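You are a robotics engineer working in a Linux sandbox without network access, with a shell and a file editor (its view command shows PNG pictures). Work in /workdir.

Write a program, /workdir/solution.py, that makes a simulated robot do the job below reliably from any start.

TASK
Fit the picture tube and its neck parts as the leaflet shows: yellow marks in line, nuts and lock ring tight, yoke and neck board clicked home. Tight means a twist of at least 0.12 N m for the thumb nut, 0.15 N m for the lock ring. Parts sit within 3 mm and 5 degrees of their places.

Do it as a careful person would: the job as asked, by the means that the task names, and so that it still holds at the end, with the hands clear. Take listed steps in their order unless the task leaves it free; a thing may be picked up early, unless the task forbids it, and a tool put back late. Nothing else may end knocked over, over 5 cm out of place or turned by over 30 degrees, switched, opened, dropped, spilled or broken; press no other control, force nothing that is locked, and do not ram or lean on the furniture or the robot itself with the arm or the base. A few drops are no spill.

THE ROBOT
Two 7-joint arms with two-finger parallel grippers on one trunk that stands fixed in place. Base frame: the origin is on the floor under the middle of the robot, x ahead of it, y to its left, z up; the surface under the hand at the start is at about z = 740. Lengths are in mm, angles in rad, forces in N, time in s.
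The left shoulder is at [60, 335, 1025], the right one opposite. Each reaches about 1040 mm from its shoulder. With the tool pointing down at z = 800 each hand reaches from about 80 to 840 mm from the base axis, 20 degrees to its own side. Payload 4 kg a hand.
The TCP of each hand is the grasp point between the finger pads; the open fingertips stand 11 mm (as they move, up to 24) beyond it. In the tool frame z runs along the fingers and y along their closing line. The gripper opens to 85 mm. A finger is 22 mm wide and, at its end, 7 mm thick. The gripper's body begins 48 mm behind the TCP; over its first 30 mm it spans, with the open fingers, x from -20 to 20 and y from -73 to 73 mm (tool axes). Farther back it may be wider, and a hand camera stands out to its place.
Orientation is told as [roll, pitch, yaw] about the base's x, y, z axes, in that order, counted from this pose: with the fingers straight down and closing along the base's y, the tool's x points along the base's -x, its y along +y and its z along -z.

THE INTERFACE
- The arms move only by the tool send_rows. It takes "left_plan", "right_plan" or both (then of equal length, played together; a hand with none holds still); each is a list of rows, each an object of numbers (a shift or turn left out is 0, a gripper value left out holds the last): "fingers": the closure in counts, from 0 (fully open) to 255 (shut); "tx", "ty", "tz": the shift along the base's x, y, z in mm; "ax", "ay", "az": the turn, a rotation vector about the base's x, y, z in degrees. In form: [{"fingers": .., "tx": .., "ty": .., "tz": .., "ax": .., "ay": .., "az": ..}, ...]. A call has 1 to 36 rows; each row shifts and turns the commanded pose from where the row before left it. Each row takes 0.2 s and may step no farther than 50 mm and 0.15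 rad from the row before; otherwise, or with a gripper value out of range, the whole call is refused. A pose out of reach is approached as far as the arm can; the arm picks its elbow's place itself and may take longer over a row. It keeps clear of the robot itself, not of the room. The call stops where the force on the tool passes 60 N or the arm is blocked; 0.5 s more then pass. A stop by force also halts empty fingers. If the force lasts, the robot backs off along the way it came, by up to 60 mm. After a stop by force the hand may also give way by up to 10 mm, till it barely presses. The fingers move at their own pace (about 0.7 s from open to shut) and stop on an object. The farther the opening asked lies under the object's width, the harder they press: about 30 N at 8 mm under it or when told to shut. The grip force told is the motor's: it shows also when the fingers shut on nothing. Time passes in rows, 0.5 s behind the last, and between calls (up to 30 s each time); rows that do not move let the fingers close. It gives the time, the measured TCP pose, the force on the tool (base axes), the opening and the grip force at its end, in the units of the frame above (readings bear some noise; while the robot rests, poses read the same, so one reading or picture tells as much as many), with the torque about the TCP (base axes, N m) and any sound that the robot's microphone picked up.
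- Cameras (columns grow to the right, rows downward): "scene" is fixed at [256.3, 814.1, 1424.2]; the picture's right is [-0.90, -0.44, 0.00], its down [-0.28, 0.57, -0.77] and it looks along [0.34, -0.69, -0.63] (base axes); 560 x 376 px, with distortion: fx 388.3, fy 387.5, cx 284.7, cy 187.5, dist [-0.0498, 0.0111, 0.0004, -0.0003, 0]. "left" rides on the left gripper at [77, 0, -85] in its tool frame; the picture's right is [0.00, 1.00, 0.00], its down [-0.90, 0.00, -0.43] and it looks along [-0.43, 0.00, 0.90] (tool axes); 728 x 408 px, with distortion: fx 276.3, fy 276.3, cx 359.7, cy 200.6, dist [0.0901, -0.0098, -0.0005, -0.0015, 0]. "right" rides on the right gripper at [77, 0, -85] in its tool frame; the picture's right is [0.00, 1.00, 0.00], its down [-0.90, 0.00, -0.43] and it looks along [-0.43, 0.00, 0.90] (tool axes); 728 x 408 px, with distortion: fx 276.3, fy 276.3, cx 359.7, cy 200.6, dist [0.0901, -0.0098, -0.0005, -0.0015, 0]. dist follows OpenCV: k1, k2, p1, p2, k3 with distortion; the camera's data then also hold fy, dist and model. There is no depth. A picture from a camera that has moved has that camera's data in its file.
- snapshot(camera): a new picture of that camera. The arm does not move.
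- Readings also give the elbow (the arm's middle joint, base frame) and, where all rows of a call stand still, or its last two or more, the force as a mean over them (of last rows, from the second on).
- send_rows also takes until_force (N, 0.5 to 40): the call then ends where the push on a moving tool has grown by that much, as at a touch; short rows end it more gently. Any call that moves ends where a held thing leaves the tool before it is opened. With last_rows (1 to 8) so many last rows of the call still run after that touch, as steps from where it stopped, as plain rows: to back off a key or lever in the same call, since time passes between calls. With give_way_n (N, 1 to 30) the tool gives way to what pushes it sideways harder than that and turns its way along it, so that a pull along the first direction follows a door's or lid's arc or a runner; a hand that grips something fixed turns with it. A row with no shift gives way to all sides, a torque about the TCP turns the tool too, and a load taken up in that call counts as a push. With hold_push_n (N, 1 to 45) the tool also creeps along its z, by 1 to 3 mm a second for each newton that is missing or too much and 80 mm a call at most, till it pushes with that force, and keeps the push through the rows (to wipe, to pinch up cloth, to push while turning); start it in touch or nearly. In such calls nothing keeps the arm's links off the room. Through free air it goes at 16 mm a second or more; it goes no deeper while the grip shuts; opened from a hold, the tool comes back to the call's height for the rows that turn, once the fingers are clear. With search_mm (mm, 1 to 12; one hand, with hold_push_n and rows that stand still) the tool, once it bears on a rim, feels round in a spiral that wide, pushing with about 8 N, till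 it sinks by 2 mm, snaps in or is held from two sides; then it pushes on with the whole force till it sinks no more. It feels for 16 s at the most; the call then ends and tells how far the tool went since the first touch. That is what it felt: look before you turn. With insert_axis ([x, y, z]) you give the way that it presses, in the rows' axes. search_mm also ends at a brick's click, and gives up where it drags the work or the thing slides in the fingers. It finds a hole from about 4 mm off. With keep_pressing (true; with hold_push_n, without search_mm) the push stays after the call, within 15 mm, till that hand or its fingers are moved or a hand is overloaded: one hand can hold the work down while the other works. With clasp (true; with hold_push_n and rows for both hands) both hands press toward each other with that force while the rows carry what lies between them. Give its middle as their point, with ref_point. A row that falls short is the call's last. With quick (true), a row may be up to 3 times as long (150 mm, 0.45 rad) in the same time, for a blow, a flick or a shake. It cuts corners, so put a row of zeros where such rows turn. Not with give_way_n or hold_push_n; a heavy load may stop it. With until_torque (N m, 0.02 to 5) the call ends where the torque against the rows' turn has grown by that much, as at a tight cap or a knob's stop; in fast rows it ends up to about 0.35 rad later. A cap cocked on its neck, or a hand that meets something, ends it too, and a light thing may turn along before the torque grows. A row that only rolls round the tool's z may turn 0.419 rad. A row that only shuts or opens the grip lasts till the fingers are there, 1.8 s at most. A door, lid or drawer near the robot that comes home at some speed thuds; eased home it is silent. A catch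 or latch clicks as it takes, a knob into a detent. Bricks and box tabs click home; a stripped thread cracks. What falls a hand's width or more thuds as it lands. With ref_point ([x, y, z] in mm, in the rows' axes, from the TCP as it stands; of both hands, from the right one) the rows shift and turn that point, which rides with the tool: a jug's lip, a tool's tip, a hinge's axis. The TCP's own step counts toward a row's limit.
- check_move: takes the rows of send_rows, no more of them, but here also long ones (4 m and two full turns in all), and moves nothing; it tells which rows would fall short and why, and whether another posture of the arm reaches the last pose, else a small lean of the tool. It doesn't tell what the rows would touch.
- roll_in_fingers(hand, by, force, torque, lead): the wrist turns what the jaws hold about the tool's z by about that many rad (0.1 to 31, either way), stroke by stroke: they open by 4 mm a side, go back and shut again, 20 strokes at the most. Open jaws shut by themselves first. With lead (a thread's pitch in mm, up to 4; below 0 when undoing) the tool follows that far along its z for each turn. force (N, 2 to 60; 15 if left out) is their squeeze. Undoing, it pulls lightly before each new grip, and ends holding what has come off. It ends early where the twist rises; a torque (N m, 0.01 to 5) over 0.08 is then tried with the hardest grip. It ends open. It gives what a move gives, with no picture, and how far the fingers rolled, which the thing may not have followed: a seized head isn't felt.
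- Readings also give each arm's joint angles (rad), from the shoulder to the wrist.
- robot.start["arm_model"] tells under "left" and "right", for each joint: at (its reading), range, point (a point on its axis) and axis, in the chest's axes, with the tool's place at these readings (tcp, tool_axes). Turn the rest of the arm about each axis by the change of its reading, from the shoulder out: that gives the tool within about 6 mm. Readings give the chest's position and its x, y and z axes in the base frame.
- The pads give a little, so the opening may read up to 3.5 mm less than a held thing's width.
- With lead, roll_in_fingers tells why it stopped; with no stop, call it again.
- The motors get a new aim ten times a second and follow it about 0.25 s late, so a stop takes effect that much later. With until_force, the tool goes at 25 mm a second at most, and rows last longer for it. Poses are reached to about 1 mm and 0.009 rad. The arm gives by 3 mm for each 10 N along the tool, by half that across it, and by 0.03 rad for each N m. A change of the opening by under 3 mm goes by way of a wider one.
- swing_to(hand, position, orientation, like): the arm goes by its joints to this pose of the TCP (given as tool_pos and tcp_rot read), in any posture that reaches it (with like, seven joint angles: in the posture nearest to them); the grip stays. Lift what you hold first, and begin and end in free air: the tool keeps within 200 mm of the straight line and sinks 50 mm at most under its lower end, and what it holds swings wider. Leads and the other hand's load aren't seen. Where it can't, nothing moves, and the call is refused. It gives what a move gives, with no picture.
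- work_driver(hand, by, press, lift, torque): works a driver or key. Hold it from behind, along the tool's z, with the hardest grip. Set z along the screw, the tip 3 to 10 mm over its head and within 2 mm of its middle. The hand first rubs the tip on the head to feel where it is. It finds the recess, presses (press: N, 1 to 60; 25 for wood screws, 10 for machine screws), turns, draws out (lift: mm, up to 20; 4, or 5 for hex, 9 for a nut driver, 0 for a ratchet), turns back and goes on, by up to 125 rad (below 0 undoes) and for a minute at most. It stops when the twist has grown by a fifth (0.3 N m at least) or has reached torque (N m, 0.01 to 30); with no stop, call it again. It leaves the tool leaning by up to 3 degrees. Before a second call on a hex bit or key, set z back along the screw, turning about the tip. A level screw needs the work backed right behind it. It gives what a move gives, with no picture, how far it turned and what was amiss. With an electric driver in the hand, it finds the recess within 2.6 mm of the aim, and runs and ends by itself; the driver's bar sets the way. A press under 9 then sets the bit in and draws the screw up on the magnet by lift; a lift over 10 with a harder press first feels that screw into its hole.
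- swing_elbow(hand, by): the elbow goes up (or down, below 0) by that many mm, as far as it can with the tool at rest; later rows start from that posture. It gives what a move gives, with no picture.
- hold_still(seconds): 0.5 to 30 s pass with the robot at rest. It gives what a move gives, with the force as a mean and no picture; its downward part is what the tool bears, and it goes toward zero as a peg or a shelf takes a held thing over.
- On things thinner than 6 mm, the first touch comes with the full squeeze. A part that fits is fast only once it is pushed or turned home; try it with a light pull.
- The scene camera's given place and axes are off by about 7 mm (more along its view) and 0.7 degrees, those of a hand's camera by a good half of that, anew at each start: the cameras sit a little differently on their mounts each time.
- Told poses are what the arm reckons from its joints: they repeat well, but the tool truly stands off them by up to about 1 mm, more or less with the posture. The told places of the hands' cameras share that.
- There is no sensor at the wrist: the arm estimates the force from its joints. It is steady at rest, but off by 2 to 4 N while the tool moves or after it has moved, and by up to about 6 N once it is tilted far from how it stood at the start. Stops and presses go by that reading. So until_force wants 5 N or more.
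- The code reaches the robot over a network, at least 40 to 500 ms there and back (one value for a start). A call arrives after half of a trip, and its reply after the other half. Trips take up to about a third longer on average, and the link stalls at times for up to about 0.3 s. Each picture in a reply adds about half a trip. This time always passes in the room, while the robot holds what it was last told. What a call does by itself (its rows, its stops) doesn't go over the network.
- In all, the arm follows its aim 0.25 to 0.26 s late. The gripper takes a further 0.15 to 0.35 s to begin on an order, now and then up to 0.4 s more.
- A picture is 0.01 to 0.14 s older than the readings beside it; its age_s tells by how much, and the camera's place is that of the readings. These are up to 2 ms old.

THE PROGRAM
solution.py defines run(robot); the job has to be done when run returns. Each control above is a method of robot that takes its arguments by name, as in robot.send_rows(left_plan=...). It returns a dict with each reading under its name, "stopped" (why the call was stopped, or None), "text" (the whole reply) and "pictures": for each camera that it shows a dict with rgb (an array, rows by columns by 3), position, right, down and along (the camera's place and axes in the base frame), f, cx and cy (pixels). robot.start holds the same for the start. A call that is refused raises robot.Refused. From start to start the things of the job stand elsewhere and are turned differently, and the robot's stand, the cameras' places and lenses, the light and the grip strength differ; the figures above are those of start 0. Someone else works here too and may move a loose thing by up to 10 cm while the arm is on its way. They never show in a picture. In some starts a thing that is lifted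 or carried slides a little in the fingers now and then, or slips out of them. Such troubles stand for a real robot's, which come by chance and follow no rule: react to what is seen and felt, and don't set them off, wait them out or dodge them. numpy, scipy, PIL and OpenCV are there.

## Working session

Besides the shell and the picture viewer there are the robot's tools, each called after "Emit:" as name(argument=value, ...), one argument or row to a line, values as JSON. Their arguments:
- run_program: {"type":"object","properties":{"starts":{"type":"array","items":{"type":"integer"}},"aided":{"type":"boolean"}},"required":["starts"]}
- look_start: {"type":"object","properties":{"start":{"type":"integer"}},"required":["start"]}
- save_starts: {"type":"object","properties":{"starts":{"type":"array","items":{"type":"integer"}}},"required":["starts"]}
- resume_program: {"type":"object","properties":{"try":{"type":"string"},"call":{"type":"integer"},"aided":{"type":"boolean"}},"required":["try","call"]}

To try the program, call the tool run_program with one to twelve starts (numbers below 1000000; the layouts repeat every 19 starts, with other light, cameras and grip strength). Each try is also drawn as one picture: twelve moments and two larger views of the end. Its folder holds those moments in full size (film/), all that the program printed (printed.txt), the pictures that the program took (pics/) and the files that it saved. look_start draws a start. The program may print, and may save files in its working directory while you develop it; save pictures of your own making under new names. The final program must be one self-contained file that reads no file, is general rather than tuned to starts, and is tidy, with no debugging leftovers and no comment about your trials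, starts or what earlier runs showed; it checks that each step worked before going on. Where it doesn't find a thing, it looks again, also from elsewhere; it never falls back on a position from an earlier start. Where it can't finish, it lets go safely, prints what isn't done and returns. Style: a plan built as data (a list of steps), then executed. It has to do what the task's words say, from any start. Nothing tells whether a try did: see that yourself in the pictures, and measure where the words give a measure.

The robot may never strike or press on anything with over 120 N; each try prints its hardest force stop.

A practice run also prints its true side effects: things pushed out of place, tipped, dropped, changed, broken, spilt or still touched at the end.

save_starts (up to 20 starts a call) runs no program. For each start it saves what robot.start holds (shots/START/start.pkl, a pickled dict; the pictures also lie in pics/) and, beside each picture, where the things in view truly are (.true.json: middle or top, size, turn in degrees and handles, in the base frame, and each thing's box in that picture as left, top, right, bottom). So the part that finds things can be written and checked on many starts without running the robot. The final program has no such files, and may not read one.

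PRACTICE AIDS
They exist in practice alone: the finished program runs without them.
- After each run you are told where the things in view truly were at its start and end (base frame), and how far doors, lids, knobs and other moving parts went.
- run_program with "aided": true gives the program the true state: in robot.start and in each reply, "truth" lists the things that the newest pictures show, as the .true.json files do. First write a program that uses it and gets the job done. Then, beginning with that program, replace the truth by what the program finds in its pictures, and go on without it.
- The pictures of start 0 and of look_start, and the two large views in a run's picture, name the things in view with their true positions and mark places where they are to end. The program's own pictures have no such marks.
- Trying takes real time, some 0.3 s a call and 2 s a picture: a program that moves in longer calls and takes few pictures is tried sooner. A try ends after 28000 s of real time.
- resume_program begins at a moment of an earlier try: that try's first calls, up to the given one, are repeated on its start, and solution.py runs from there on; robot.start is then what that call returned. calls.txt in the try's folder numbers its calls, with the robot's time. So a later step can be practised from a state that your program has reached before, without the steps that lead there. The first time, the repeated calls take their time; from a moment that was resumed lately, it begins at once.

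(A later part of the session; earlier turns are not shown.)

```bash
cd /workdir; cat src/c_vision.py src/d_find.py
```

```text
# ----------------------------------------------------------------------------------------------------- sight

MOUNT = np.array([[0, -0.9026, -0.4305, 77], [1, 0, 0, 0], [0, -0.4305, 0.9026, -85], [0, 0, 0, 1]])


def likeness(colour, rgb):
    """From 0 to 1: how well each white-balanced pixel (grey bench = 1) agrees with a named colour."""
    if colour not in COLOURS or not rgb.size:
        return np.ones(rgb.shape[:-1], np.float32)
    hue, saturation, value = cv2.cvtColor(rgb.reshape(-1, 1, 3), cv2.COLOR_RGB2HSV)[:, 0].T
    saturation = saturation * np.minimum(value / 0.45, 1)
    best = -1
    for hues, (pale, deep), (dark, bright) in COLOURS[colour]:
        margins = [(saturation - pale) / min(0.1, abs(pale)), (deep - saturation) / 0.1,
                   (value - dark) / 0.15, (bright - value) / 0.15]
        if hues:
            margins.append(2 - 4 * abs(wrap(hue - sum(hues) / 2)) / (hues[1] - hues[0]))
        best = np.maximum(best, np.min(margins, axis=0))
    return np.clip(0.5 + best, 0, 1).reshape(rgb.shape[:-1])


class Eye:
    """A hand's camera: where it truly sits on the tool, and how it shows the grey bench."""

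    def __init__(self):
        self.mount = MOUNT.copy()
        self.grey = np.full(3, 150, np.float32)

    def balance(self, views):
        """The hand's own black tells the colour cast roughly; the bench, where it has that cast, tells the rest."""
        hand = np.concatenate([view.image[4::8, 4::8][view.on_hand[:len(view.image[4::8]), :len(view.image[0, 4::8])]]
                               for view in views]).mean(axis=0)
        bench = np.array(list(itertools.product(range(400, 750, 6), range(-300, 300, 6), [TABLE])), float)
        spots = [(view, view.project(bench)) for view in views]
        pixels = np.concatenate([view.sample(at[view.shows(at)][None])[0] for view, at in spots]) * self.grey + 1
        pixels = pixels[(pixels[:, 1] > 70) & (pixels.max(axis=1) < 240)]
        chroma = np.log(pixels[:, ::2] / pixels[:, 1:2])
        cast = np.log(hand[::2] / hand[1]) + (-0.02, 0.05)
        for width in (0.08, 0.05):
            off = np.linalg.norm(chroma - cast, axis=1)
            grey = off <= max(width, np.percentile(off, 5))
            cast = np.median(chroma[grey], axis=0)
        self.grey = (np.median(pixels[grey, 1]) * np.exp([cast[0], 0, cast[1]])).astype(np.float32)


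class View:
    """One picture of a hand's camera, with the pose and the opening of that hand."""

    def __init__(self, eye, picture, gap):
        self.eye, self.gap, self.maps = eye, gap, {}
        self.image = picture["rgb"].astype(np.float32)
        told = np.eye(4)
        told[:3] = np.c_[picture["right"], picture["down"], picture["along"], picture["position"]]
        self.tool = told @ inverse(MOUNT)
        self.tool[:3, :3] = Rotation.from_matrix(self.tool[:3, :3]).as_matrix()
        self.lens = np.array([[picture["f"], 0, picture["cx"]], [0, picture.get("fy", picture["f"]), picture["cy"]],
                              [0, 0, 1]])
        self.dist = np.array(picture.get("dist", np.zeros(5)), float)

    @property
    def camera(self):
        return self.tool @ self.eye.mount

    def project(self, points):
        local = place(inverse(self.camera), points)
        x, y = (np.clip(local[..., k] / np.maximum(local[..., 2], 1), -1.8, 1.8) for k in (0, 1))
        k1, k2, p1, p2, k3 = self.dist
        r = np.minimum(x * x + y * y, 3.0)
        gain = 1 + r * (k1 + r * (k2 + r * k3))
        bent = np.stack([x * gain + 2 * p1 * x * y + p2 * (r + 2 * x * x),
                         y * gain + 2 * p2 * x * y + p1 * (r + 2 * y * y)], axis=-1)
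        return bent * np.diag(self.lens)[:2] + self.lens[:2, 2]

    def rays(self, pixels):
        flat = cv2.undistortPointsIter(np.reshape(pixels, (-1, 1, 2)).astype(float), self.lens, self.dist, None, None,
                                       (cv2.TERM_CRITERIA_COUNT, 12, 0)).reshape(-1, 2)
        return unit(np.c_[flat, np.ones(len(flat))] @ self.camera[:3, :3].T)

    def inside(self, pixels, margin=3):
        return np.all((pixels > margin) & (pixels < np.array(self.image.shape[1::-1]) - 1 - margin), axis=-1)

    def on_hand(self):
        """For each square of 8 pixels, whether it shows the hand itself."""
        pixels = np.dstack(np.meshgrid(*[np.arange(4, size + 8, 8) for size in self.image.shape[1::-1]]))
        met, _ = gripper(round(self.gap)).cast(self.tool, self.camera[:3, 3], self.rays(pixels))
        return (met >= 0).reshape(pixels.shape[:2])

    def clear_of_hand(self):
        return cv2.dilate(self.on_hand.astype(np.uint8), np.ones((3, 3))) == 0

    def shows(self, pixels):
        """Which pixels lie in the picture and clear of the hand."""
        inside = self.inside(pixels)
        cell = np.where(inside[..., None], pixels // 8, 0).astype(int)
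        return inside & self.clear_of_hand[cell[..., 1], cell[..., 0]]

    def unshaded(self):
        """The picture, brightened where the surroundings are dark: white stays white in the hand's shadow."""
        level = cv2.morphologyEx(cv2.GaussianBlur((self.image / self.eye.grey).max(axis=2), (0, 0), 1.5), cv2.MORPH_OPEN,
                                 np.ones((35, 35)))
        return self.image / np.clip(cv2.GaussianBlur(level, (0, 0), 5), 0.65, 1)[..., None]

    def sample(self, pixels, unshaded=False):
        """The white-balanced colours at a table of pixels."""
        if not pixels.size:
            return np.zeros((*pixels.shape[:2], 3), np.float32)
        return cv2.remap(self.unshaded if unshaded else self.image, pixels.astype(np.float32), None, cv2.INTER_LINEAR,
                         None, cv2.BORDER_REPLICATE) / self.eye.grey

    def like(self, colour, pixels):
        """How well these pixels agree with a named colour."""
        if colour not in self.maps:
            image = self.unshaded if colour == "white" else self.image
            smooth = cv2.GaussianBlur(image, (0, 0), 1.2 if colour == "glass" else 0.5)
            self.maps[colour] = (255 * likeness(colour, smooth / self.eye.grey)).astype(np.uint8)
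        columns, rows = (np.clip(pixels[..., k] + 0.5, 0, self.image.shape[1 - k] - 1).astype(int) for k in (0, 1))
        return self.maps[colour][rows, columns] / 255

    def hidden(self, points, others=(), by_hand=True):
        """Which points lie behind this view's own hand, or behind the other (model, pose) pairs."""
        origin = self.camera[:3, 3]
        rays, depth = unit(points - origin), np.linalg.norm(points - origin, axis=1)
        screens = list(others) + [(gripper(round(self.gap)), self.tool)] * by_hand
        return np.any([model.cast(pose, origin, rays)[1] < depth - 1 for model, pose in screens]
                      + [np.zeros(len(points), bool)], axis=0)


Outline = namedtuple("Outline", "view index points normals inner outer")


def outline(view, model, pose, others=(), by_hand=True, most=300, clear=1.8):
    """The model's edge points that show in the view with one colour inside and another outside."""
    origin = view.camera[:3, 3]
    sight = place(inverse(pose), origin) - model.points
    index = np.flatnonzero(((sight * model.faces).sum(axis=1) > 0) != ((sight * model.others).sum(axis=1) > 0))
    points = place(pose, model.points[index])
    keep = view.inside(view.project(points))
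    index, points = index[keep], points[keep]
    across = unit(np.cross(points - origin, model.tangents[index] @ pose[:3, :3].T))
    depth = np.linalg.norm(points - origin, axis=1)
    step = across * depth[:, None] / view.lens[0, 0]
    met, far = model.cast(pose, origin, unit(np.concatenate([points + k * step for k in (-0.4, 0.4, -clear, clear)]) - origin))
    met, far = met.reshape(4, -1), far.reshape(4, -1)
    colours = model.colours[met]
    flip = met[1] == model.owners[index]
    keep = ((met[0] == model.owners[index]) != flip) & (colours[0] != colours[1]) & (far[:2].min(axis=0) > depth - 8)
    keep &= (colours[0] == colours[2]) & (colours[1] == colours[3])
    keep[keep] &= ~(view.hidden(points[keep] + 2 * step[keep], others, by_hand)
                    | view.hidden(points[keep] - 2 * step[keep], others, by_hand))
    keep = np.flatnonzero(keep)[::1 + keep.sum() // most]
    index, points, flip, step = index[keep], points[keep], flip[keep], step[keep]
    pixels = view.project(points)
    along = unit(view.project(points + model.tangents[index] @ pose[:3, :3].T * 0.1) - pixels)
    normals = along[:, ::-1] * (1, -1)
    outward = ((view.project(points + step) - pixels) * normals).sum(axis=1) * np.where(flip, -1, 1)
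    return Outline(view, index, points, normals * np.sign(outward)[:, None],
                   np.where(flip, colours[1, keep], colours[0, keep]), np.where(flip, colours[0, keep], colours[1, keep]))


def trace(line, reach):
    """Looks up to `reach` pixels across each outline point for its edge: the pixels found, and weights (0: none)."""
    pixels = line.view.project(line.points)
    if not len(pixels):
        return pixels, np.zeros(0)
    steps = np.arange(-reach - 2.5, reach + 2.6, 0.5)
    across = pixels[:, None] + steps[:, None] * line.normals[:, None]
    along = line.normals[:, None, ::-1] * (1, -1)
    profile = sum(line.view.sample(across + k * along, "white" in line.inner) for k in (-0.8, 0, 0.8)) / 3
    slope = np.linalg.norm(profile[:, 2:] - profile[:, :-2], axis=2)
    before, here, after = slope[:, 2:-4], slope[:, 3:-3], slope[:, 4:-2]
    inner, outer = profile[:, :-8], profile[:, 8:]
    contrast = np.linalg.norm(outer - inner, axis=2) / (0.3 + np.maximum(inner, outer).max(axis=2))
    agrees = np.ones(here.shape)
    for colour in np.unique(np.r_[line.inner, line.outer]):
        for side, pixels_there in ((line.inner, inner), (line.outer, outer)):
            if (side == colour).any():
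                agrees[side == colour] *= 0.1 + 0.9 * likeness(colour, pixels_there[side == colour])
        bare = (line.inner == colour) & (line.outer == "")
        if bare.any() and colour in COLOURS and colour not in BENCH_LIKE:
            agrees[bare] *= 1 - 0.8 * likeness(colour, outer[bare])
    strength = agrees * np.clip(contrast / 0.3, 0, 1) * (here >= before) * (here > after) * (here > 0.03)
    best = np.argmax(strength * np.sqrt(here) * np.exp(-(steps[4:-4] / (reach + 1)) ** 2), axis=1)
    before, here, after, strength = (a[np.arange(len(best)), best] for a in (before, here, after, strength))
    offset = steps[4:-4][best] + 0.25 * np.clip((after - before) / (2 * here - after - before + 1e-9), -1, 1)
    return pixels + offset[:, None] * line.normals, np.where(strength > 0.15, strength, 0)


def sensitivity(line, points, about):
    """How far each point moves along its normal in the picture, for shifts and turns in the frame `about`."""
    pixels = line.view.project(points)
    pull = np.stack([((line.view.project(points + 0.1 * axis) - pixels) * line.normals).sum(axis=1) * 10
                     for axis in about[:3, :3].T], axis=1)
    return np.c_[pull, np.radians(np.cross(place(inverse(about), points), pull))]


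def misses(line, reach):
    """How far each traced edge lies from its outline point, in pixels, and its weight."""
    found, weight = trace(line, reach)
    miss = ((found - line.view.project(line.points)) * line.normals).sum(axis=1)
    return miss, weight * np.clip(1 - (miss / (0.8 * reach + 0.4)) ** 2, 0, 1) ** 2


def nudged(pose, about, step):
    """The pose after a step (shift and turn) in the frame `about`."""
    return about @ frame(step[:3], step[3:]) @ inverse(about) @ pose


Sighting = namedtuple("Sighting", "pose edges count")


def fit(pieces, pose, views, slack, others=(), reaches=(4, 3, 3, 2, 2), pivot=None):
    """Fits the outline of a rigid group to the views; pieces are its (model, pose within the group) pairs.

    slack is how far the given pose may plausibly be off: along and about the axes of the pivot frame.
    Returns the pose, and the share and the number of outline points that lie on an edge.
    """
    pivot = shift(*pose[:3, 3]) if pivot is None else pivot
    stiffness, total = 1 / np.square(np.asarray(slack, float)), np.zeros(6)
    for reach in reaches:
        placed = [(model, pose @ within) for model, within in pieces]
        normal, pull, on_edge = np.diag(stiffness), -stiffness * total, []
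        for view, piece in itertools.product(views, placed):
            screens = list(others) + [other for other in placed if other is not piece]
            line = outline(view, *piece, screens, clear=1.8 if reach < 4 else 0.4)
            miss, weight = misses(line, reach)
            slopes = sensitivity(line, line.points, pivot)
            on_edge += list((weight > 0) & (abs(miss) < 1.2))
            normal = normal + slopes.T @ (slopes * weight[:, None])
            pull = pull + slopes.T @ (weight * miss)
        step = np.linalg.solve(normal, pull)
        pose, total = nudged(pose, pivot, step), total + step
    return Sighting(pose, np.sum(on_edge) / max(len(on_edge), 1), len(on_edge))


def find_fingers(eye, views):
    """Shifts the camera on its mount to where the outline of its own fingers lies on the clearest edges."""
    across = np.array(list(itertools.product(np.arange(-12, 12.1, 0.5), repeat=2)))
    depths = np.arange(-20, 21, 2)
    scores = np.zeros((len(depths), len(across)))
    for view in views:
        line = outline(view, gripper(round(view.gap, 1)), view.tool, by_hand=False, most=120)
        slope = np.dstack(np.gradient(np.log(10 + cv2.GaussianBlur(view.image.mean(axis=2), (0, 0), 1.2)))[::-1])
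        for score, depth in zip(scores, depths):
            points = line.points - depth * view.camera[:3, 2]
            pixels = view.project(points)
            moves = np.array([view.project(points - axis) - pixels for axis in view.camera[:3, :2].T])
            there = cv2.remap(slope, (pixels + np.tensordot(across, moves, 1)).astype(np.float32), None, cv2.INTER_LINEAR)
            score += np.tanh(abs((there * line.normals).sum(axis=2)) / 0.08).sum(axis=1)
    depth, place_across = np.unravel_index(scores.argmax(), scores.shape)
    eye.mount = eye.mount @ shift(*across[place_across], depths[depth])


def calibrate(eye, views, front):
    """Finds the camera's true place on the tool from its own fingers and from the front, seen from several sides."""
    find_fingers(eye, views)
    front = fit([(FRONT, np.eye(4))], front, views, (10, 10, 3, 0.01, 0.01, 3), reaches=(10, 8, 6, 4)).pose
    stiffness = 1 / np.square([3, 3, 3, 0.5, 0.5, 0.5, 10, 10, 0.5, 0.1, 0.1, 3, 0.05, 0.05, 0.15, 0.05, 0.05, 0.05])
    fingers, total = np.eye(4), np.zeros(18)
    for reach in (4, 3, 3, 2, 2, 2):
        normal, pull = np.diag(stiffness), -stiffness * total
        for view in views:
            hand = view.tool @ fingers
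            for column, about, line in ((6, front, outline(view, FRONT, front)),
                                        (12, hand, outline(view, gripper(round(view.gap, 1)), hand, by_hand=False))):
                miss, weight = misses(line, reach)
                slopes = np.zeros((len(miss), 18))
                slopes[:, :6] = -sensitivity(line, line.points, view.camera)
                slopes[:, column:column + 6] = sensitivity(line, line.points, about)
                normal += slopes.T @ (slopes * weight[:, None]) / 4
                pull += slopes.T @ (weight * miss) / 4
        step = np.linalg.solve(normal, pull)
        total += step
        eye.mount, front, fingers = (pose @ frame(part[:3], part[3:])
                                     for pose, part in zip((eye.mount, front, fingers), step.reshape(3, 6)))
    return front


# ---------------------------------------------------------------------------------------------------- finding

# Of a kind of part: its model and telling colour; the bands (colour, height, radii, least share) that hint at it from
# above, a share below 0 meaning "at most"; how it may stand; by how much it may lean; whether its yaw shows.
Kind = namedtuple("Kind", "name model colour bands stances lean marked rivals")
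Found = namedtuple("Found", "pose score colours edges")


def yaws(step):
    return [spin(angle) for angle in range(0, 360, step)]


def ring_kind(colour):
    bands = [(colour, 12, 15, 21, 0.6), (colour, 12, 0, 9, -0.3), (colour, 12, 28, 34, -0.4)]
    return Kind(colour + " ring", ring_model(colour), colour, bands, yaws(15), 3, True, 1)


KINDS = {kind.name: kind for kind in (
    Kind("front", FRONT, "red", [("red", 0, 60, 80, 0.7), ("red", 0, 0, 30, -0.3)], yaws(10), 0.3, True, 2),
    Kind("tube", TUBE, "black", [("black", 65, 34, 46, 0.7), ("glass", 90, 12, 23, 0.5), ("glass", 65, 34, 46, -0.4)],
         yaws(15), 7, True, 5),
    Kind("nut", NUT, "brass", [("brass", 10, 0, 8, 0.5), ("brass", 8, 20, 26, -0.25)],
         [np.eye(4), frame(turn=(180, 0, 0))] + [turn @ frame(turn=(0, 90, 0)) for turn in yaws(20)], 0.5, False, 3),
    Kind("yoke", YOKE, "copper", [("copper", 16, 22, 30, 0.25), ("ivory", 60, 0, 13, 0.6), ("copper", 16, 42, 50, -0.4)],
         yaws(15), 7, True, 3),
    ring_kind("purple"), ring_kind("white"), ring_kind("green"),
    Kind("lock ring", LOCK, "pitch", [("black", 6, 12, 21, 0.7), ("pitch", 6, 10, 22, 0.2), ("black", 6, 30, 36, -0.3)],
         [np.eye(4)], 8, False, 1),
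    Kind("neck board", BOARD, "brown", [("brown", 11, 14, 25, 0.3), ("ivory", 22, 0, 9, 0.6), ("yellow", 16, 15, 26, 0.05),
                                        ("brown", 11, 42, 50, -0.4)], yaws(15), 14, True, 3))}


def fallen(name, band, tilts, step, roll_step=360):
    """A kind of part as it may lie after a fall: also at these tilts, any way round."""
    kind = KINDS[name]
    stances = [turn @ frame(turn=(0, tilt, 0)) @ roll for tilt in tilts for turn in yaws(step) for roll in yaws(roll_step)]
    beyond = (band[0], band[1], 1.6 * band[3], 1.6 * band[3] + 8, -0.4)
    return kind._replace(bands=[band, beyond], stances=kind.stances + stances, lean=12, rivals=5)


FALLEN = {kind.name: kind for kind in (
    KINDS["front"],
    fallen("tube", ("black", 65, 20, 46, 0.7), (18,), 60, 30),
    fallen("nut", ("brass", 10, 0, 9, 0.5), (45, 135), 30),
    fallen("yoke", ("copper", 25, 0, 28, 0.25), (35, 100), 30, 90),
    *[fallen(colour + " ring", (colour, 10, 0, 22, 0.3), (25, 55), 60, 30) for colour in ("purple", "white", "green")],
    fallen("lock ring", ("pitch", 10, 0, 20, 0.3), (30, 60, 90), 30),
    fallen("neck board", ("brown", 14, 0, 25, 0.3), (45, 90, 140), 45, 90))}
BENCH = ((240, 880), (-620, 620))
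CELL = 2.5
LIKELY, SURE = 0.55, 0.72


def around(point, reach):
    return [(max(centre - reach, low), min(centre + reach, high)) for centre, (low, high) in zip(point, BENCH)]


def promise(kind, views, places):
    """For each of a table of places: how well the colours round it, seen from above, fit the kind's bands."""
    total, count = np.zeros(places.shape[:2]), np.full(places.shape[:2], 0.3)
    for view in views:
        fits, seen = 1, True
        for colour, height, inner, outer, share in kind.bands:
            pixels = view.project(places + height * UP)
            shown = view.shows(pixels).astype(np.float32)
            radii = np.hypot(*np.meshgrid(*[np.arange(-(outer // CELL), outer // CELL + 1) * CELL] * 2))
            band = ((radii >= inner) & (radii <= outer)).astype(np.float32)
            cover, like = (cv2.filter2D(layer.astype(np.float32), -1, band / band.sum())
                           for layer in (shown, shown * view.like(colour, pixels)))
            like /= np.maximum(cover, 0.1)
            fits = fits * (np.tanh(like / share) if share > 0 else 1 - np.tanh((like / share) ** 2 / 2))
            seen = seen & (cover > 0.5)
        total += cv2.dilate(fits * seen, np.ones((3, 3)))
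        count += seen
    return cv2.GaussianBlur(total / count, (0, 0), 1)


def hints(kind, views, area, earlier):
    """Yields the places in the area that promise more than they did in earlier views, the best first."""
    places = np.dstack(np.meshgrid(*[np.arange(low, high, CELL) for low, high in area], [TABLE + 4]))
    hint = promise(kind, views, places) - promise(kind, earlier, places)
    while hint.max() > 0.06:
        spot = places[np.unravel_index(hint.argmax(), hint.shape)]
        hint[np.linalg.norm(places - spot, axis=2) < max(0.7 * kind.model.radius, 16)] = 0
        yield spot


class Pattern:
    """The colours that a part in a given pose should show, on it and just round it, in some views."""

    def __init__(self, kind, pose, views, others, pivot=None):
        self.pose, self.about = pose, shift(*place(pose, kind.model.middle)) if pivot is None else pivot
        self.key, self.patches, self.counts = kind.colour, [], {}
        aims = place(pose, kind.model.targets)
        for view in views:
            origin = view.camera[:3, 3]
            rays = unit(aims - origin)
            met, depth = kind.model.cast(pose, origin, rays)
            points = origin + rays * np.where(met < 0, np.linalg.norm(aims - origin, axis=1), depth)[:, None]
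            pixels = view.project(points)
            slopes = np.stack([view.project(place(nudged(np.eye(4), self.about, step), points)) - pixels
                               for step in np.eye(6)]).astype(np.float32)
            colours = np.where(view.inside(pixels) & ~view.hidden(points, others), kind.model.colours[met], "clear")
            for colour in set(colours) - {"clear"}:
                chosen = colours == colour
                self.patches.append((view, colour, pixels[chosen].astype(np.float32), slopes[:, chosen]))
                self.counts[colour] = self.counts.get(colour, 0) + chosen.sum()

    def agreement(self, steps=np.zeros((1, 6))):
        """From 0 to 1, for each small step (shift and turn) of the pose: how well the views agree."""
        if sum(self.counts.values()) - self.counts.get("", 0) < 30:
            return np.zeros(len(steps))
        shares = dict.fromkeys(self.counts, 0)
        for view, colour, pixels, slopes in self.patches:
            like = view.like(colour or self.key, pixels + np.tensordot(steps.astype(np.float32), slopes, 1))
            shares[colour] += (like if colour else 1 - like).sum(axis=1) / self.counts[colour]
        weights = [np.sqrt(min(count, 10 if colour == "hole" else 60)) for colour, count in self.counts.items()]
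        return np.exp(np.average(np.log(0.1 + 0.9 * np.array(list(shares.values()))), axis=0, weights=weights))

    def best(self, steps):
        scores = self.agreement(steps)
        return scores.max(), nudged(self.pose, self.about, steps[scores.argmax()])

    def climb(self, spread):
        """The best pose near by: random steps, drawn ever closer round those that agree best."""
        draws = np.random.default_rng(0).normal(size=(4, 250, 6))
        steps = draws[0] * spread
        for draw in draws[1:]:
            leaders = steps[np.argsort(self.agreement(steps))[-25:]]
            steps = leaders.mean(axis=0) + draw * leaders.std(axis=0)
        return self.best(steps)[1]


def foot_height(model, pose):
    """How far the model's lowest point is above the bench."""
    return place(pose, model.corners)[:, 2].min() - TABLE


def standing(kind, stance, spot):
    """A part in this stance, the middle of its telling colour over the spot and its lowest point on the bench."""
    heights = [solid.middle[2] for solid in kind.model.solids if solid.colour == kind.colour] or kind.model.middle[2:]
    heart = place(stance, (*kind.model.middle[:2], np.mean(heights)))
    return shift(*(spot - heart)[:2], -foot_height(kind.model, stance)) @ stance


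def plausible(found):
    """The score, less a little where the part would have to lean on something."""
    return found.score - min(abs((tilt_of(found.pose) + 45) % 90 - 45), 12) / 150


def match(kind, spot, views, others):
    """The best pose of a part that rests near the spot."""
    reach = 5 + kind.model.radius / 6
    across = np.linspace(-reach, reach, 9)
    steps = np.array(list(itertools.product(across, across, (0, 8, 15), [0], [0], [0])))
    rough = sorted((Pattern(kind, standing(kind, stance, spot), views, others).best(steps)
                    for stance in kind.stances), key=lambda result: -result[0])
    rivals = []
    for score, pose in rough:
        unlike = [apart(pose, rival)[1] if kind.marked else abs(tilt_of(pose) - tilt_of(rival)) for rival in rivals]
        if score > max(0.4, rough[0][0] - 0.2) and min(unlike, default=180) > 35 and len(rivals) < kind.rivals:
            rivals.append(pose)
    spread = np.array([reach / 3, reach / 3, 3, kind.lean, kind.lean, 10 if len(kind.stances) > 1 else 0.1])
    results = [Found(rough[0][1], 0, rough[0][0], 0)]
    for pose in rivals:
        for share in (1, 0.7, 0.4):
            pose = Pattern(kind, pose, views, others).climb(spread * share)
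        results.append(refine(kind, pose, views, others, (5, 5, 3, kind.lean / 2, kind.lean / 2, 6)))
    return max(results, key=plausible if kind.name == "nut" else lambda found: found.score)


def refine(kind, pose, views, others, slack, **options):
    """Fits the outline, starting from a pose that is nearly right, and judges the result."""
    fitted = fit([(kind.model, np.eye(4))], pose, views, slack, others, **options)
    colours = Pattern(kind, fitted.pose, views, others).agreement()[0]
    return Found(fitted.pose, colours * (1 + fitted.edges) / 2, colours, fitted.edges)


def refine_turned(kind, pose, views, others, slack, **options):
    """Like refine(), for a part that may have turned a little about its own axis."""
    fits = {turn: refine(kind, pose @ spin(turn), views, others, slack, **options)
            for turn in ((0, -11, 11) if kind.marked else (0,))}
    return fits[max(fits, key=lambda turn: fits[turn].score - abs(turn) / 300)]


def at_rest(kind, found, views, others):
    """A part's pose, set level where it nearly is; a round part's y axis is set level in any case."""
    axis, middle = found.pose[:3, 2], place(found.pose, kind.model.middle)
    tilt = tilt_of(found.pose)
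    level = min((0, 90, 180), key=lambda angle: abs(angle - tilt))
    if kind.marked:
        stance = spin(yaw_of(found.pose)) if tilt < 5.5 else frame(turn=turn_of(found.pose))
    elif abs(tilt - level) < 6:
        stance = spin(bearing(axis) if level == 90 else 0) @ frame(turn=(0, level, 0))
    else:
        stance = spin(bearing(axis)) @ frame(turn=(0, tilt, 0))
    pose = shift(*middle) @ stance @ shift(*-kind.model.middle)
    turning = 4 if kind.marked or level == 90 else 0.01
    pose = fit([(kind.model, np.eye(4))], pose, views, (3, 3, 2, 0.01, 0.01, turning), others, (2, 2), shift(*middle)).pose
    return shift(z=max(0, -foot_height(kind.model, pose))) @ pose


def showing(views, point, others, most=3):
    """The nearest views that show a point."""
    seen = [view for view in views if view.shows(view.project(point)) and not view.hidden(point[None], others)[0]]
    return sorted(seen, key=lambda view: np.linalg.norm(view.camera[:3, 3] - point))[:most]


def search(kind, views, others, wanted=1, area=BENCH, earlier=()):
    """The parts of a kind that the views show in the area, the surest first; not the others, nor any seen earlier."""
    def taken(point):
        return any(model.distance(pose, [point]) < (9 if model is kind.model else 0) for model, pose in others)

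    found, spots = [], (spot for spot in hints(kind, views, area, earlier) if not taken(spot + 6 * UP))
    for spot in itertools.islice(spots, 2 * wanted + 8):
        near = showing(views, spot + kind.model.middle[2] * UP, others)
        one = match(kind, spot, near, others)
        middle = place(one.pose, kind.model.middle)
        if one.score < LIKELY or one.edges < 0.35 or not -12 < foot_height(kind.model, one.pose) < 32 or taken(middle):
            continue
        if Pattern(kind, one.pose, showing(earlier, middle, others), others).agreement()[0] > one.colours - 0.15:
            continue
        clear = [np.linalg.norm(middle - place(other.pose, kind.model.middle)) > kind.model.radius for other in found]
        if all(one.score > other.score or beside for other, beside in zip(found, clear)):
            found = list(itertools.compress(found, clear)) + [one._replace(pose=at_rest(kind, one, near, others))]
        if sum(one.score > SURE for one in found) >= wanted:
            break
    return sorted(found, key=lambda one: -one.score)


def caught(kind, lost, views, others):
    """The part, if it has caught on something straight under the pose in which it was lost."""
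    steps = np.array(list(itertools.product(*[(-3, 0, 3)] * 2, (-3, 0, 3), [0], [0], (-12, 0, 12))))
    _, pose = max((Pattern(kind, shift(z=-drop) @ lost, views, others).best(steps)
                   for drop in np.arange(0, max(1, foot_height(kind.model, lost)), 8)), key=lambda result: result[0])
    for share in (1, 0.5):
        pose = Pattern(kind, pose, views, others).climb(share * np.array([2, 2, 3, 6, 6, 12]))
    found = refine(kind, pose, views, others, (3, 3, 3, 4, 4, 6))
    return [found._replace(pose=at_rest(kind, found, views, others))] if found.score > LIKELY else []
```

```bash
cd /workdir; awk '/STEP purple ring 1/{f=1} f{print} /STEP purple ring 2/{exit}' runs/024_start4/log.txt | cut -c1-250 | grep -v 'choose' | head -150
```

```text
STEP purple ring 1 fit_part #217 t459
   #218 465.6 send_ r n25 [-134.4 -271.4 -161.4   -0.4    0.2  153.7] f74  -> [ 385.9 -217.2  858.9] [  -0.3    0.1 -100.6] F[1.  1.1 1.1] T[-0.09, 0.1, -0.08] g60.2/0 q[  8  22 -14 120   8  38  52]  
   sight @219 purple ring [ 385.8 -218.   757.2] y83.1 t0.0 | err [-1.2 -2.  -0.8] dy0 truetilt 0 foot 756.0 moved [0.7 0.3] 0.89(c0.96 e0.86) 0.89(c0.96 e0.85) cpu0.5
   #220 469.3 send_ r n9 [ -0.7  -5.2 -67.7  -0.   -0.4  48.7] f86  -> [ 385.1 -222.   791.5] [  0.1   0.2 -51.7] F[-0.4  0.8  1. ] T[-0.13, 0.06, 0.01] g56.0/0 q[  3  32 -20 125  24  26  86]  
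   sight @221 purple ring [ 385.9 -217.5  757.6] y83.5 t0.0 | err [-1.1 -1.5 -0.4] dy1 truetilt 0 foot 756.0 moved [0.7 0.4] 0.89(c0.98 e0.82) 0.87(c0.97 e0.79) cpu0.4
   grasp
   #222 471.3 send_ r n3 [  0.3  -0.  -13.3  -0.   -0.    0. ] {'until_force': 8} -> [ 385.2 -221.6  778.3] [  0.2   0.1 -51.8] F[-0.4 -0.2  2.6] T[0.16, 0.04, -0.05] g56.0/0 q[  4  34 -19 125  26  24  85]  
   #223 472.9 send_ r n1 [0 0 0 0 0 0] f160  -> [ 385.5 -221.5  778.3] [  0.7  -0.1 -51.8] F[ 0.6 -0.1  2.5] T[0.21, 0.14, -0.1] g40.3/38 q[  5  34 -18 126  26  23  84]  
   #224 474.4 send_ r n4 [ 0.  0. 25. -0.  0. -0.]  -> [ 385.8 -221.5  802.9] [  0.3   0.  -51.7] F[ 0.3 -0.1  0.4] T[0.1, 0.07, -0.03] g40.3/37 q[  2  31 -22 124  23  28  87]  
   #225 479.6 send_ r n22 [ 113.9  170.2   19.9   -1.    -0.1 -152.9]  -> [499.3 -51.2 823.4] [  0.8  -0.3 155.6] F[-1.3 -0.4  0.1] T[-0.05, -0.08, 0.03] g40.3/38 q[ 44  43  19  88 -16  52 -44]  
   #226 481.0 send_ r n1 [0 0 0 0 0 0] f86  -> [499.3 -51.2 823.5] [  0.8  -0.3 155.5] F[-0.2 -0.6  0.4] T[0.05, 0.1, 0.02] g57.0/0 q[ 44  43  19  88 -16  52 -44]  
DROP placed purple ring 1
   seek
   #227 483.8 send_ r n10 [  1.1  -4.3 196.5   0.4  -0.8 -33.4] f0  -> [ 500.   -56.3 1019.3] [  0.    0.2 121.8] F[ 0.4 -0.3  0.7] T[0.21, 0.13, 0.06] g84.8/0 q[ 49  32  31  72 -16  81 -78]  
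   #229 490.0 send_ r n25 [  0.4   0.8   0.7   0.    0.3 180.2] f0  -> [ 500.   -55.8 1019.5] [  0.    0.1 -57.9] F[-0.5  0.  -0.3] T[0.22, 0.08, 0.01] g84.8/0 q[ 26  30 -11  71   5  79  86]  
   #231 499.3 send_ r n30 [   0.3   -0.6 -167.6   -0.1    0.1 -190.1] f74  -> [500.  -56.7 852.1] [  0.   -0.1 111.9] F[-0.5 -1.  -0.2] T[0.19, -0.01, 0.21] g60.8/0 q[ 49  41  29  88 -23  56 -81]  
   sight @232 purple ring [500.2 -56.2 745.4] y-70.3 t0.0 | err [-0.8 -1.2 -1.6] dy-0 truetilt 3 foot 744.0 moved [2.3 5.9] 0.76(c0.85 e0.80) 0.95(c0.98 e0.94) 0.75(c0.83 e0.81) 0.78(c0.84 e0.86) cpu2.2
   #233 503.6 send_ r n4 [ -1.3   4.7 -72.7  -0.1  -0.1  12.8] f86  -> [498.8 -51.1 779.5] [  0.1   0.1 124.8] F[ 0.6 -0.3  0.3] T[0.11, 0.17, -0.13] g57.0/0 q[ 47  48  24  91 -24  47 -68]  
   sight @234 purple ring [500.  -56.2 745.9] y-70.3 t0.0 | err [-1.  -1.2 -1.1] dy-0 truetilt 3 foot 744.0 moved [0.5 0. ] 0.73(c0.85 e0.72) 0.89(c0.97 e0.83) 0.73(c0.86 e0.71) 0.75(c0.87 e0.72) cpu2.4
   grasp
   #235 507.3 send_ r n1 [-0.3 -0.9  0.4  0.  -0.   0. ]  -> [499.  -52.7 779.6] [  0.1   0.1 124.7] F[-0.5  0.   0.9] T[0.08, 0.07, -0.07] g56.3/0 q[ 47  48  24  91 -24  47 -68]  
   #236 508.2 send_ r n1 [-0.5  0.7  0.3  0.  -0.   0. ]  -> [497.5 -51.5 780.5] [  0.    0.1 124.8] F[ 0.2 -0.5  0.7] T[0.08, 0.26, -0.04] g57.0/0 q[ 47  47  24  91 -24  47 -68]  
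   #237 509.2 send_ r n1 [ 1.  -0.5 -0.6  0.   0.   0. ]  -> [499.1 -52.8 779.6] [  0.1   0.1 124.7] F[0.3 0.  1.3] T[-0.12, 0.12, 0.01] g57.0/0 q[ 47  47  24  91 -24  47 -68]  
   #238 510.5 send_ r n3 [ -0.6   0.8 -12.    0.   -0.   -0. ] {'until_force': 8} -> [497.9 -51.4 766.7] [  0.1   0.1 124.7] F[-0.1 -0.1  2.6] T[0.09, -0.04, 0.03] g57.0/0 q[ 46  49  23  91 -25  45 -68]  
   #239 511.4 send_ r n1 [ 0.6 -0.6  0.9  0.  -0.  -0. ]  -> [498.9 -52.8 768. ] [  0.1   0.1 124.7] F[-0.1 -0.2  0.5] T[0.07, -0.08, 0.03] g57.0/0 q[ 46  49  23  91 -25  45 -68]  
   #240 513.0 send_ r n1 [0 0 0 0 0 0] f160  -> [499.8 -52.  771.2] [ -0.2   0.1 124.7] F[-0.2 -1.4  5.8] T[0.32, -0.03, 0.05] g31.7/1 q[ 46  48  23  91 -25  45 -68]  
   #241 514.9 send_ r n1 [0 0 0 0 0 0] f86  -> [499.7 -52.  771.4] [ -0.3   0.1 124.7] F[ 1.  -0.4  0.1] T[0.23, 0.1, 0.12] g57.0/0 q[ 46  48  23  92 -25  45 -68]  
   #242 515.9 send_ r n1 [-1.3 -0.   8.5 -0.   0.   0. ]  -> [497.2 -52.3 776.5] [ -0.3   0.  124.7] F[ 0.6 -0.1 -0.4] T[0.08, 0.16, -0.04] g57.0/0 q[ 47  47  24  92 -24  46 -68]  
   grasp SETBACK the fingers didn't close on the purple ring @242  (np.float64(0.7942122186495176), 311)
   #243 522.2 send_ r n9 [ 2.8 -3.9 71.4 -0.3  0.2 47.3] f74  -> [500.1 -56.5 848.2] [  0.2   0.1 172.2] F[-0.4 -0.2 -0.5] T[0.04, -0.08, -0.04] g60.8/0 q[ 40  40  13  88 -10  53 -31]  
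   sight @244 purple ring [500.1 -53.9 750.7] y-93.6 t25.5 | err [-4.9 -0.9  3.7] dy-24 truetilt 3 foot 744.0 moved [ 5.8 34.4] 0.33(c0.55 e0.21) 0.72(c0.88 e0.64) 0.61(c0.81 e0.51) 0.00(c0.00 e0.00) cpu2.2
   #245 528.9 send_ r n13 [  7.8   5.4 -46.9 -12.4  26.9 -68.6] f194  -> [508.5 -50.7 800.6] [24.6 -7.7 99.6] F[ 0.1 -0.4  1.6] T[0.05, -0.03, 0.06] g20.8/0 q[ 34  61  25  60 -32  88 -87]  
   sight @246 purple ring [503.7 -53.5 746.5] y-70.7 t0.0 | err [-1.3 -0.5 -0.5] dy-1 truetilt 3 foot 744.0 moved [ 5.3 34.1] 0.73(c0.85 e0.71) 0.92(c0.97 e0.90) 0.72(c0.85 e0.70) 0.74(c0.86 e0.73) cpu2.4
   #247 536.0 send_ r n10 [-12.4 -11.5 -15.9   8.7 -26.9  51.3] f194  -> [495.  -61.9 786. ] [ -0.1  -0.1 154.4] F[ 0.3 -1.5  1.6] T[0.14, -0.02, -0.13] g20.8/0 q[ 42  45  17  93 -17  45 -43]  
   sight @248 purple ring [503.9 -53.8 746.8] y-70.2 t0.0 | err [-1.1 -0.8 -0.2] dy-0 truetilt 3 foot 744.0 moved [0.4 0.5] 0.68(c0.83 e0.62) 0.82(c0.97 e0.70) 0.74(c0.90 e0.65) 0.70(c0.85 e0.64) cpu2.3
   grasp
   #249 539.6 send_ r n1 [ 1.4 -0.7 -1.  -0.  -0.  -0. ]  -> [496.9 -62.6 784.7] [ -0.1  -0.1 154.3] F[-0.2 -0.2  1.1] T[0.0, -0.08, -0.1] g20.8/0 q[ 41  45  17  92 -17  45 -43]  
   #250 541.0 send_ r n3 [ -0.5   0.  -14.1  -0.   -0.   -0. ] {'until_force': 8} -> [495.5 -62.5 770.1] [ -0.1  -0.1 154.3] F[-0.2 -0.5  2.1] T[0.15, 0.0, 0.14] g20.8/0 q[ 41  47  16  93 -18  43 -43]  
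   #251 541.9 send_ r n1 [ 0.9 -0.1  0.5 -0.  -0.  -0. ]  -> [497.  -62.9 771.2] [ -0.1  -0.1 154.3] F[ 0.1 -0.7  1.2] T[0.13, 0.0, 0.09] g20.8/0 q[ 41  47  16  93 -18  43 -42]  
   #252 543.2 send_ r n1 [0 0 0 0 0 0] f255  -> [496.6 -62.8 772.3] [ -0.3  -0.1 154.3] F[-0.3 -1.7  3.7] T[0.25, 0.09, 0.04] g9.6/44 q[ 41  47  16  93 -18  43 -42]  
   #253 544.6 send_ r n4 [ 0.  0. 25. -0.  0.  0.]  -> [496.6 -62.8 782.2] [ -0.1  -0.1 154.3] F[-0.6 -1.2  0.2] T[0.23, -0.08, 0.04] g0.0/35 q[ 41  46  17  93 -17  44 -43] STOP stopped in row 4 (right hand): the held thing left the tool; the command
   grasp SETBACK the purple ring slipped from the fingers @253  (np.float64(0.6945454545454546), 275)
   seek
   #254 547.5 send_ r n11 [  7.3   9.  237.8  -0.2  -0.  -32.3] f0  -> [ 504.1  -53.4 1019.9] [ -0.2  -0.1 121.9] F[ 0.2 -0.5  0.6] T[0.11, -0.01, 0.06] g85.1/0 q[ 47  32  27  71 -14  81 -79]  
   #256 553.7 send_ r n25 [ -0.2  -0.4   0.1  -0.3  -0.2 180.1] f0  -> [ 504.2  -54.3 1019.7] [  0.2   0.  -57.5] F[-0.4 -0.5 -0.3] T[0.12, 0.04, 0.03] g85.1/0 q[ 24  31 -14  70   7  80  85]  
   #258 561.3 send_ r n22 [   6.8   12.6 -168.     0.1    0.2 -129.8] f74  -> [511.  -41.2 850.8] [ -0.1   0.1 172.5] F[ 0.  -1.1  0.4] T[0.1, 0.06, -0.09] g60.5/0 q[ 41  42  15  84 -12  56 -31]  
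   sight @259 purple ring [511.1 -41.7 747. ] y-89.6 t0.0 | err [-0.9 -0.7  0. ] dy0 truetilt 2 foot 744.0 moved [0.6 6. ] 0.76(c0.83 e0.82) 0.77(c0.84 e0.83) 0.79(c0.86 e0.84) 0.88(c0.91 e0.92) cpu2.3
   #260 568.8 send_ r n13 [ 14.4   4.  -65.6  -0.    0.2 -82.2] f194  -> [525.7 -37.4 785.8] [-0.1 -0.1 90.2] F[ 0.3 -0.4  0.2] T[-0.01, 0.14, -0.02] g20.5/0 q[ 50  52  33  84 -32  54 -98]  
   sight @261 purple ring [511.1 -41.6 746.6] y-90.5 t0.0 | err [-0.9 -0.6 -0.4] dy-0 truetilt 2 foot 744.0 moved [0.5 0.8] 0.91(c0.96 e0.89) 0.83(c0.90 e0.84) 0.77(c0.87 e0.78) 0.73(c0.84 e0.74) cpu2.4
   grasp
   #262 572.5 send_ r n1 [-0.3  0.1 -1.1 -0.1  0.1 -0.7]  -> [525.3 -37.3 784.7] [ 0.4  0.  89.7] F[-0.9  0.3  0.7] T[0.0, -0.1, -0.09] g20.5/0 q[ 50  52  33  84 -32  54 -98]  
   #263 574.1 send_ r n4 [  0.2  -0.  -15.3  -0.   -0.   -0. ] {'until_force': 8} -> [525.8 -36.3 771.9] [ 0.2 -0.1 89.8] F[0.1 0.5 6.9] T[0.08, 0.15, -0.02] g20.5/0 q[ 50  53  32  84 -33  53 -98]  
   #264 575.0 send_ r n1 [ 0.   0.   1.5 -0.  -0.   0. ]  -> [525.8 -36.3 771.9] [ 0.3 -0.2 89.8] F[-0.2  1.5  5.2] T[0.11, 0.1, -0.04] g20.5/0 q[ 50  53  32  84 -33  53 -98]  
   #265 575.9 send_ r n1 [-0.3 -1.1 12.8 -0.  -0.  -0. ]  -> [524.9 -38.2 783.6] [ 0.4 -0.1 89.8] F[0.7 0.5 1.1] T[-0.02, 0.1, 0.12] g20.5/0 q[ 50  52  33  84 -32  54 -98]  
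   grasp SETBACK the fingers met something beside the purple ring @265  (np.float64(0.834375), 320)
   #266 579.7 send_ r n8 [-13.8  -3.4  65.    0.   -0.4  42.9] f74  -> [511.9 -41.9 849.4] [ -0.3   0.2 132.6] F[ 1.4  0.1 -0.5] T[-0.1, 0.23, 0.0] g60.5/0 q[ 47  43  25  85 -19  56 -65]  
   sight @267 purple ring [511.  -41.4 746.3] y-90.5 t0.0 | err [-1.  -0.4 -0.7] dy-1 truetilt 2 foot 744.0 moved [0.3 0. ] 0.71(c0.82 e0.72) 0.79(c0.88 e0.78) 0.83(c0.91 e0.82) 0.79(c0.92 e0.72) cpu2.4
   #268 586.3 send_ r n8 [-15.2   5.  -64.9   0.1   0.4 -43.1] f194  -> [496.4 -36.7 783.7] [-0.1  0.  89.6] F[-0.1 -0.5  1.6] T[0.01, 0.05, -0.15] g20.5/0 q[ 53  50  33  90 -33  51 -98]  
   sight @269 purple ring [510.9 -41.5 746.6] y-90.0 t0.0 | err [-1.1 -0.5 -0.4] dy0 truetilt 2 foot 744.0 moved [0.3 0.5] 0.72(c0.83 e0.74) 0.80(c0.87 e0.84) 0.79(c0.87 e0.82) 0.74(c0.83 e0.76) cpu2.6
   grasp
   #270 590.2 send_ r n1 [ 0.1 -0.3  1.   0.   0.  -0. ]  -> [496.4 -37.1 785. ] [-0.1  0.  89.6] F[-0.4  0.6  0.4] T[-0.01, 0.02, -0.16] g20.5/0 q[ 53  49  33  90 -32  51 -98]  
   #271 591.7 send_ r n4 [  0.1   0.1 -15.6   0.    0.    0. ] {'until_force': 8} -> [497.  -36.7 772.3] [ 0.1 -0.1 89.6] F[ 0.  -1.   6.4] T[0.27, 0.23, 0.04] g20.5/1 q[ 53  51  32  90 -33  49 -98]  
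   #272 592.6 send_ r n1 [ 0.   0.   1.5 -0.  -0.   0. ]  -> [497.1 -36.7 772.3] [ 0.1 -0.1 89.6] F[ 0.1 -0.5  5.6] T[0.14, 0.2, 0.04] g20.5/0 q[ 53  51  32  90 -33  49 -98]  
   #273 593.6 send_ r n1 [-0.5 -0.4 12.4 -0.  -0.   0. ]  -> [495.7 -37.8 782.9] [-0.1  0.  89.6] F[ 0.6 -0.1  0.3] T[0.17, 0.17, 0.01] g20.5/0 q[ 53  49  33  90 -33  50 -98]  
   grasp SETBACK the fingers met something beside the purple ring @273  (np.float64(0.856687898089172), 314)
   #274 596.5 send_ r n9 [ -45.8 -274.7   76.8    0.     0.1   -6.5] f74  -> [ 450.2 -311.6  860.2] [-0.1 -0.1 83. ] F[-0.2 -0.1  1.3] T[0.17, 0.0, -0.02] g60.5/0 q[ 32  29  41 114 -26  46 -73]  
   sight @275 purple ring [ 449.7 -312.4  758.2] y-97.1 t0.0 | err [-1.3 -0.4  0.2] dy-0 truetilt 0 foot 756.0 moved [0.6 0.1] 0.93(c0.94 e0.98) 0.93(c0.94 e0.98) cpu0.5
   #276 599.9 send_ r n8 [  0.    3.6 -68.   -0.1   0.1  44.9] f86  -> [ 450.1 -308.8  791.5] [  0.3   0.  127.7] F[1.  0.9 1.3] T[-0.04, 0.19, 0.0] g56.3/0 q[ 19  35  23 117 -24  33 -32]  
   sight @277 purple ring [ 449.7 -312.1  757. ] y-96.9 t0.0 | err [-1.3 -0.1 -1. ] dy0 truetilt 0 foot 756.0 moved [1.3 0.2] 0.89(c0.96 e0.85) 0.86(c0.95 e0.81) cpu0.4
   grasp
   #278 601.5 send_ r n1 [ 0.2  1.1 -0.6  0.  -0.   0. ]  -> [ 450.9 -307.4  790.8] [  0.2   0.1 127.7] F[ 0.1  0.1 -0.1] T[-0.05, 0.01, 0.0] g56.3/0 q[ 19  35  23 117 -24  33 -32]  
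   #279 602.9 send_ r n3 [ -0.7  -0.2 -13.3   0.   -0.    0. ] {'until_force': 8} -> [ 450.6 -307.4  777.6] [  0.2   0.1 127.6] F[-0.5 -0.6  2. ] T[0.19, -0.06, -0.03] g56.3/0 q[ 18  37  21 117 -25  30 -32]  
   #280 604.4 send_ r n1 [0 0 0 0 0 0] f160  -> [ 450.4 -307.4  777.8] [  0.2   0.1 127.6] F[-0.3 -0.8  2. ] T[0.22, -0.02, 0.01] g40.3/36 q[ 18  37  21 117 -25  30 -32]  
   #281 605.9 send_ r n4 [ 0.  0. 25.  0. -0.  0.]  -> [ 450.  -307.6  802.8] [  0.2   0.1 127.7] F[ 0.5 -0.4 -0.8] T[-0.04, 0.07, -0.03] g40.3/36 q[ 20  34  23 116 -23  34 -33]  
   put
   #282 610.8 send_ r n20 [ 69.3 360.8 162.5  -0.1  -0.   27.5]  -> [519.3  54.2 965. ] [  0.2   0.1 155.3] F[-0.1 -1.1  0.6] T[0.23, -0.04, 0.03] g40.3/37 q[ 48  44  18  57 -12  81 -57]  
   check_held @283 purple ring [520.   49.2 944. ] y-69.3 t0.8 | err [-1.  -0.8 -1. ] dy-0 truetilt 0 foot 943.0 change [-0.9 -0.7 -0.2] [ 0.2  0.8 -0.1] 0.95(c0.96 e0.97) 0.81(c0.87 e0.85) 0.82(c0.90 e0.83) cpu0.2
   check_work @283 tube [520.1  52.9 838.3] y-89.3 t0.0 | err [ 0.1 -1.1 -0.7] dy-0 truetilt 0 foot 746.0 change [ 0.6 -0.   0.1] [ 0.1  0.  -0. ] e0.79 n355 cpu0.1
   #284 612.4 send_ r n1 [ 1.3 -0.4  0.5 -0.2 -0.8  0. ]  -> [520.2  53.6 966.2] [  0.4   0.9 155.3] F[ 0.  -1.3  1.2] T[0.18, -0.04, -0.01] g40.3/36 q[ 48  44  19  57 -12  81 -57]  
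   #285 614.8 send_ r n8 [  0.4   0.4 -37.5   0.    0.   -0. ] {'until_force': 7} -> [521.5  53.9 928.2] [  0.3   0.8 155.3] F[ 0.1 -0.2  1.4] T[0.03, 0.18, -0.15] g40.3/37 q[ 49  45  20  61 -14  75 -56]  
   check_held @286 purple ring [522.4  48.6 907.1] y-69.4 t0.3 | err [-0.6 -1.4 -1.9] dy-0 truetilt 1 foot 906.0 change [-0.1 -0.2 -0.1] [-0.1 -0.1 -0.1] 0.94(c0.95 e0.97) 0.73(c0.81 e0.80) 0.77(c0.86 e0.78) cpu0.2
   check_work @286 tube [519.8  52.8 838.2] y-89.3 t0.1 | err [-0.2 -1.2 -0.8] dy-0 truetilt 0 foot 746.0 change [-0.2  0.  -0.1] [-0.1  0.   0. ] e0.65 n389 cpu0.1
   #287 616.4 send_ r n1 [-0.9  0.2  0.5  0.   0.   0. ]  -> [520.2  53.4 929.6] [  0.3   0.8 155.3] F[ 0.9 -0.5  1.3] T[0.01, 0.36, -0.18] g40.3/36 q[ 49  45  20  61 -13  75 -56]  
   #288 617.3 send_ r n1 [ 0.4  0.7 -0.9  0.   0.  -0. ]  -> [520.1  54.5 928.2] [  0.3   0.8 155.3] F[ 0.  -1.5  1. ] T[0.26, 0.18, -0.02] g40.3/37 q[ 49  45  20  61 -14  75 -56]  
   #289 618.2 send_ r n1 [ 0.5 -0.4  0.5  0.   0.   0. ]  -> [521.3  53.7 928.3] [  0.3   0.8 155.3] F[0.3 0.2 0.1] T[-0.05, 0.15, -0.05] g40.3/36 q[ 49  45  20  61 -14  75 -56]  
   #290 621.8 send_ r n13 [  0.    0.  -48.1   0.    0.   -0. ] {'until_force': 6} -> [521.1  53.8 884.4] [  0.1   1.1 155.3] F[-0.9 -0.4  2.1] T[0.1, -0.09, -0.03] g40.3/37 q[ 49  47  19  66 -14  68 -56] STOP stopped in row 13 (right hand): the forc
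   #291 623.2 send_ r n1 [0 0 0 0 0 0] f86  -> [521.1  53.8 884.4] [  0.1   1.1 155.3] F[-0.6 -0.6  1.2] T[0.11, -0.03, -0.06] g57.0/0 q[ 49  47  19  66 -14  68 -56]  
   #292 624.7 send_ r n4 [ 0.   0.  80.3  0.   0.   0. ]  -> [520.9  54.  964.9] [  0.    1.2 155.3] F[ 0.  -1.2 -0.2] T[0.16, 0.03, -0.1] g57.0/0 q[ 49  44  19  58 -12  80 -57]  
   check_work @293 tube [520.7  52.7 838.5] y-89.1 t0.1 | err [-0.3 -1.3 -0.5] dy-0 truetilt 0 foot 746.0 change [ 0.8 -0.1  0.3] [-0.  -0.1  0.2] e0.75 n331 cpu0.1
   check_seated @293 purple ring [522.3  48.6 864.4] y-69.1 t0.1 | err [-0.7 -1.4  0.4] dy-0 truetilt 0 foot 862.0 0.94(c0.96 e0.96) 0.72(c0.84 e0.71) 0.78(c0.88 e0.76) off [0.5 7.7] turned -0.4 cpu0.3
STEP purple ring 2 fit_part #293 t625
```

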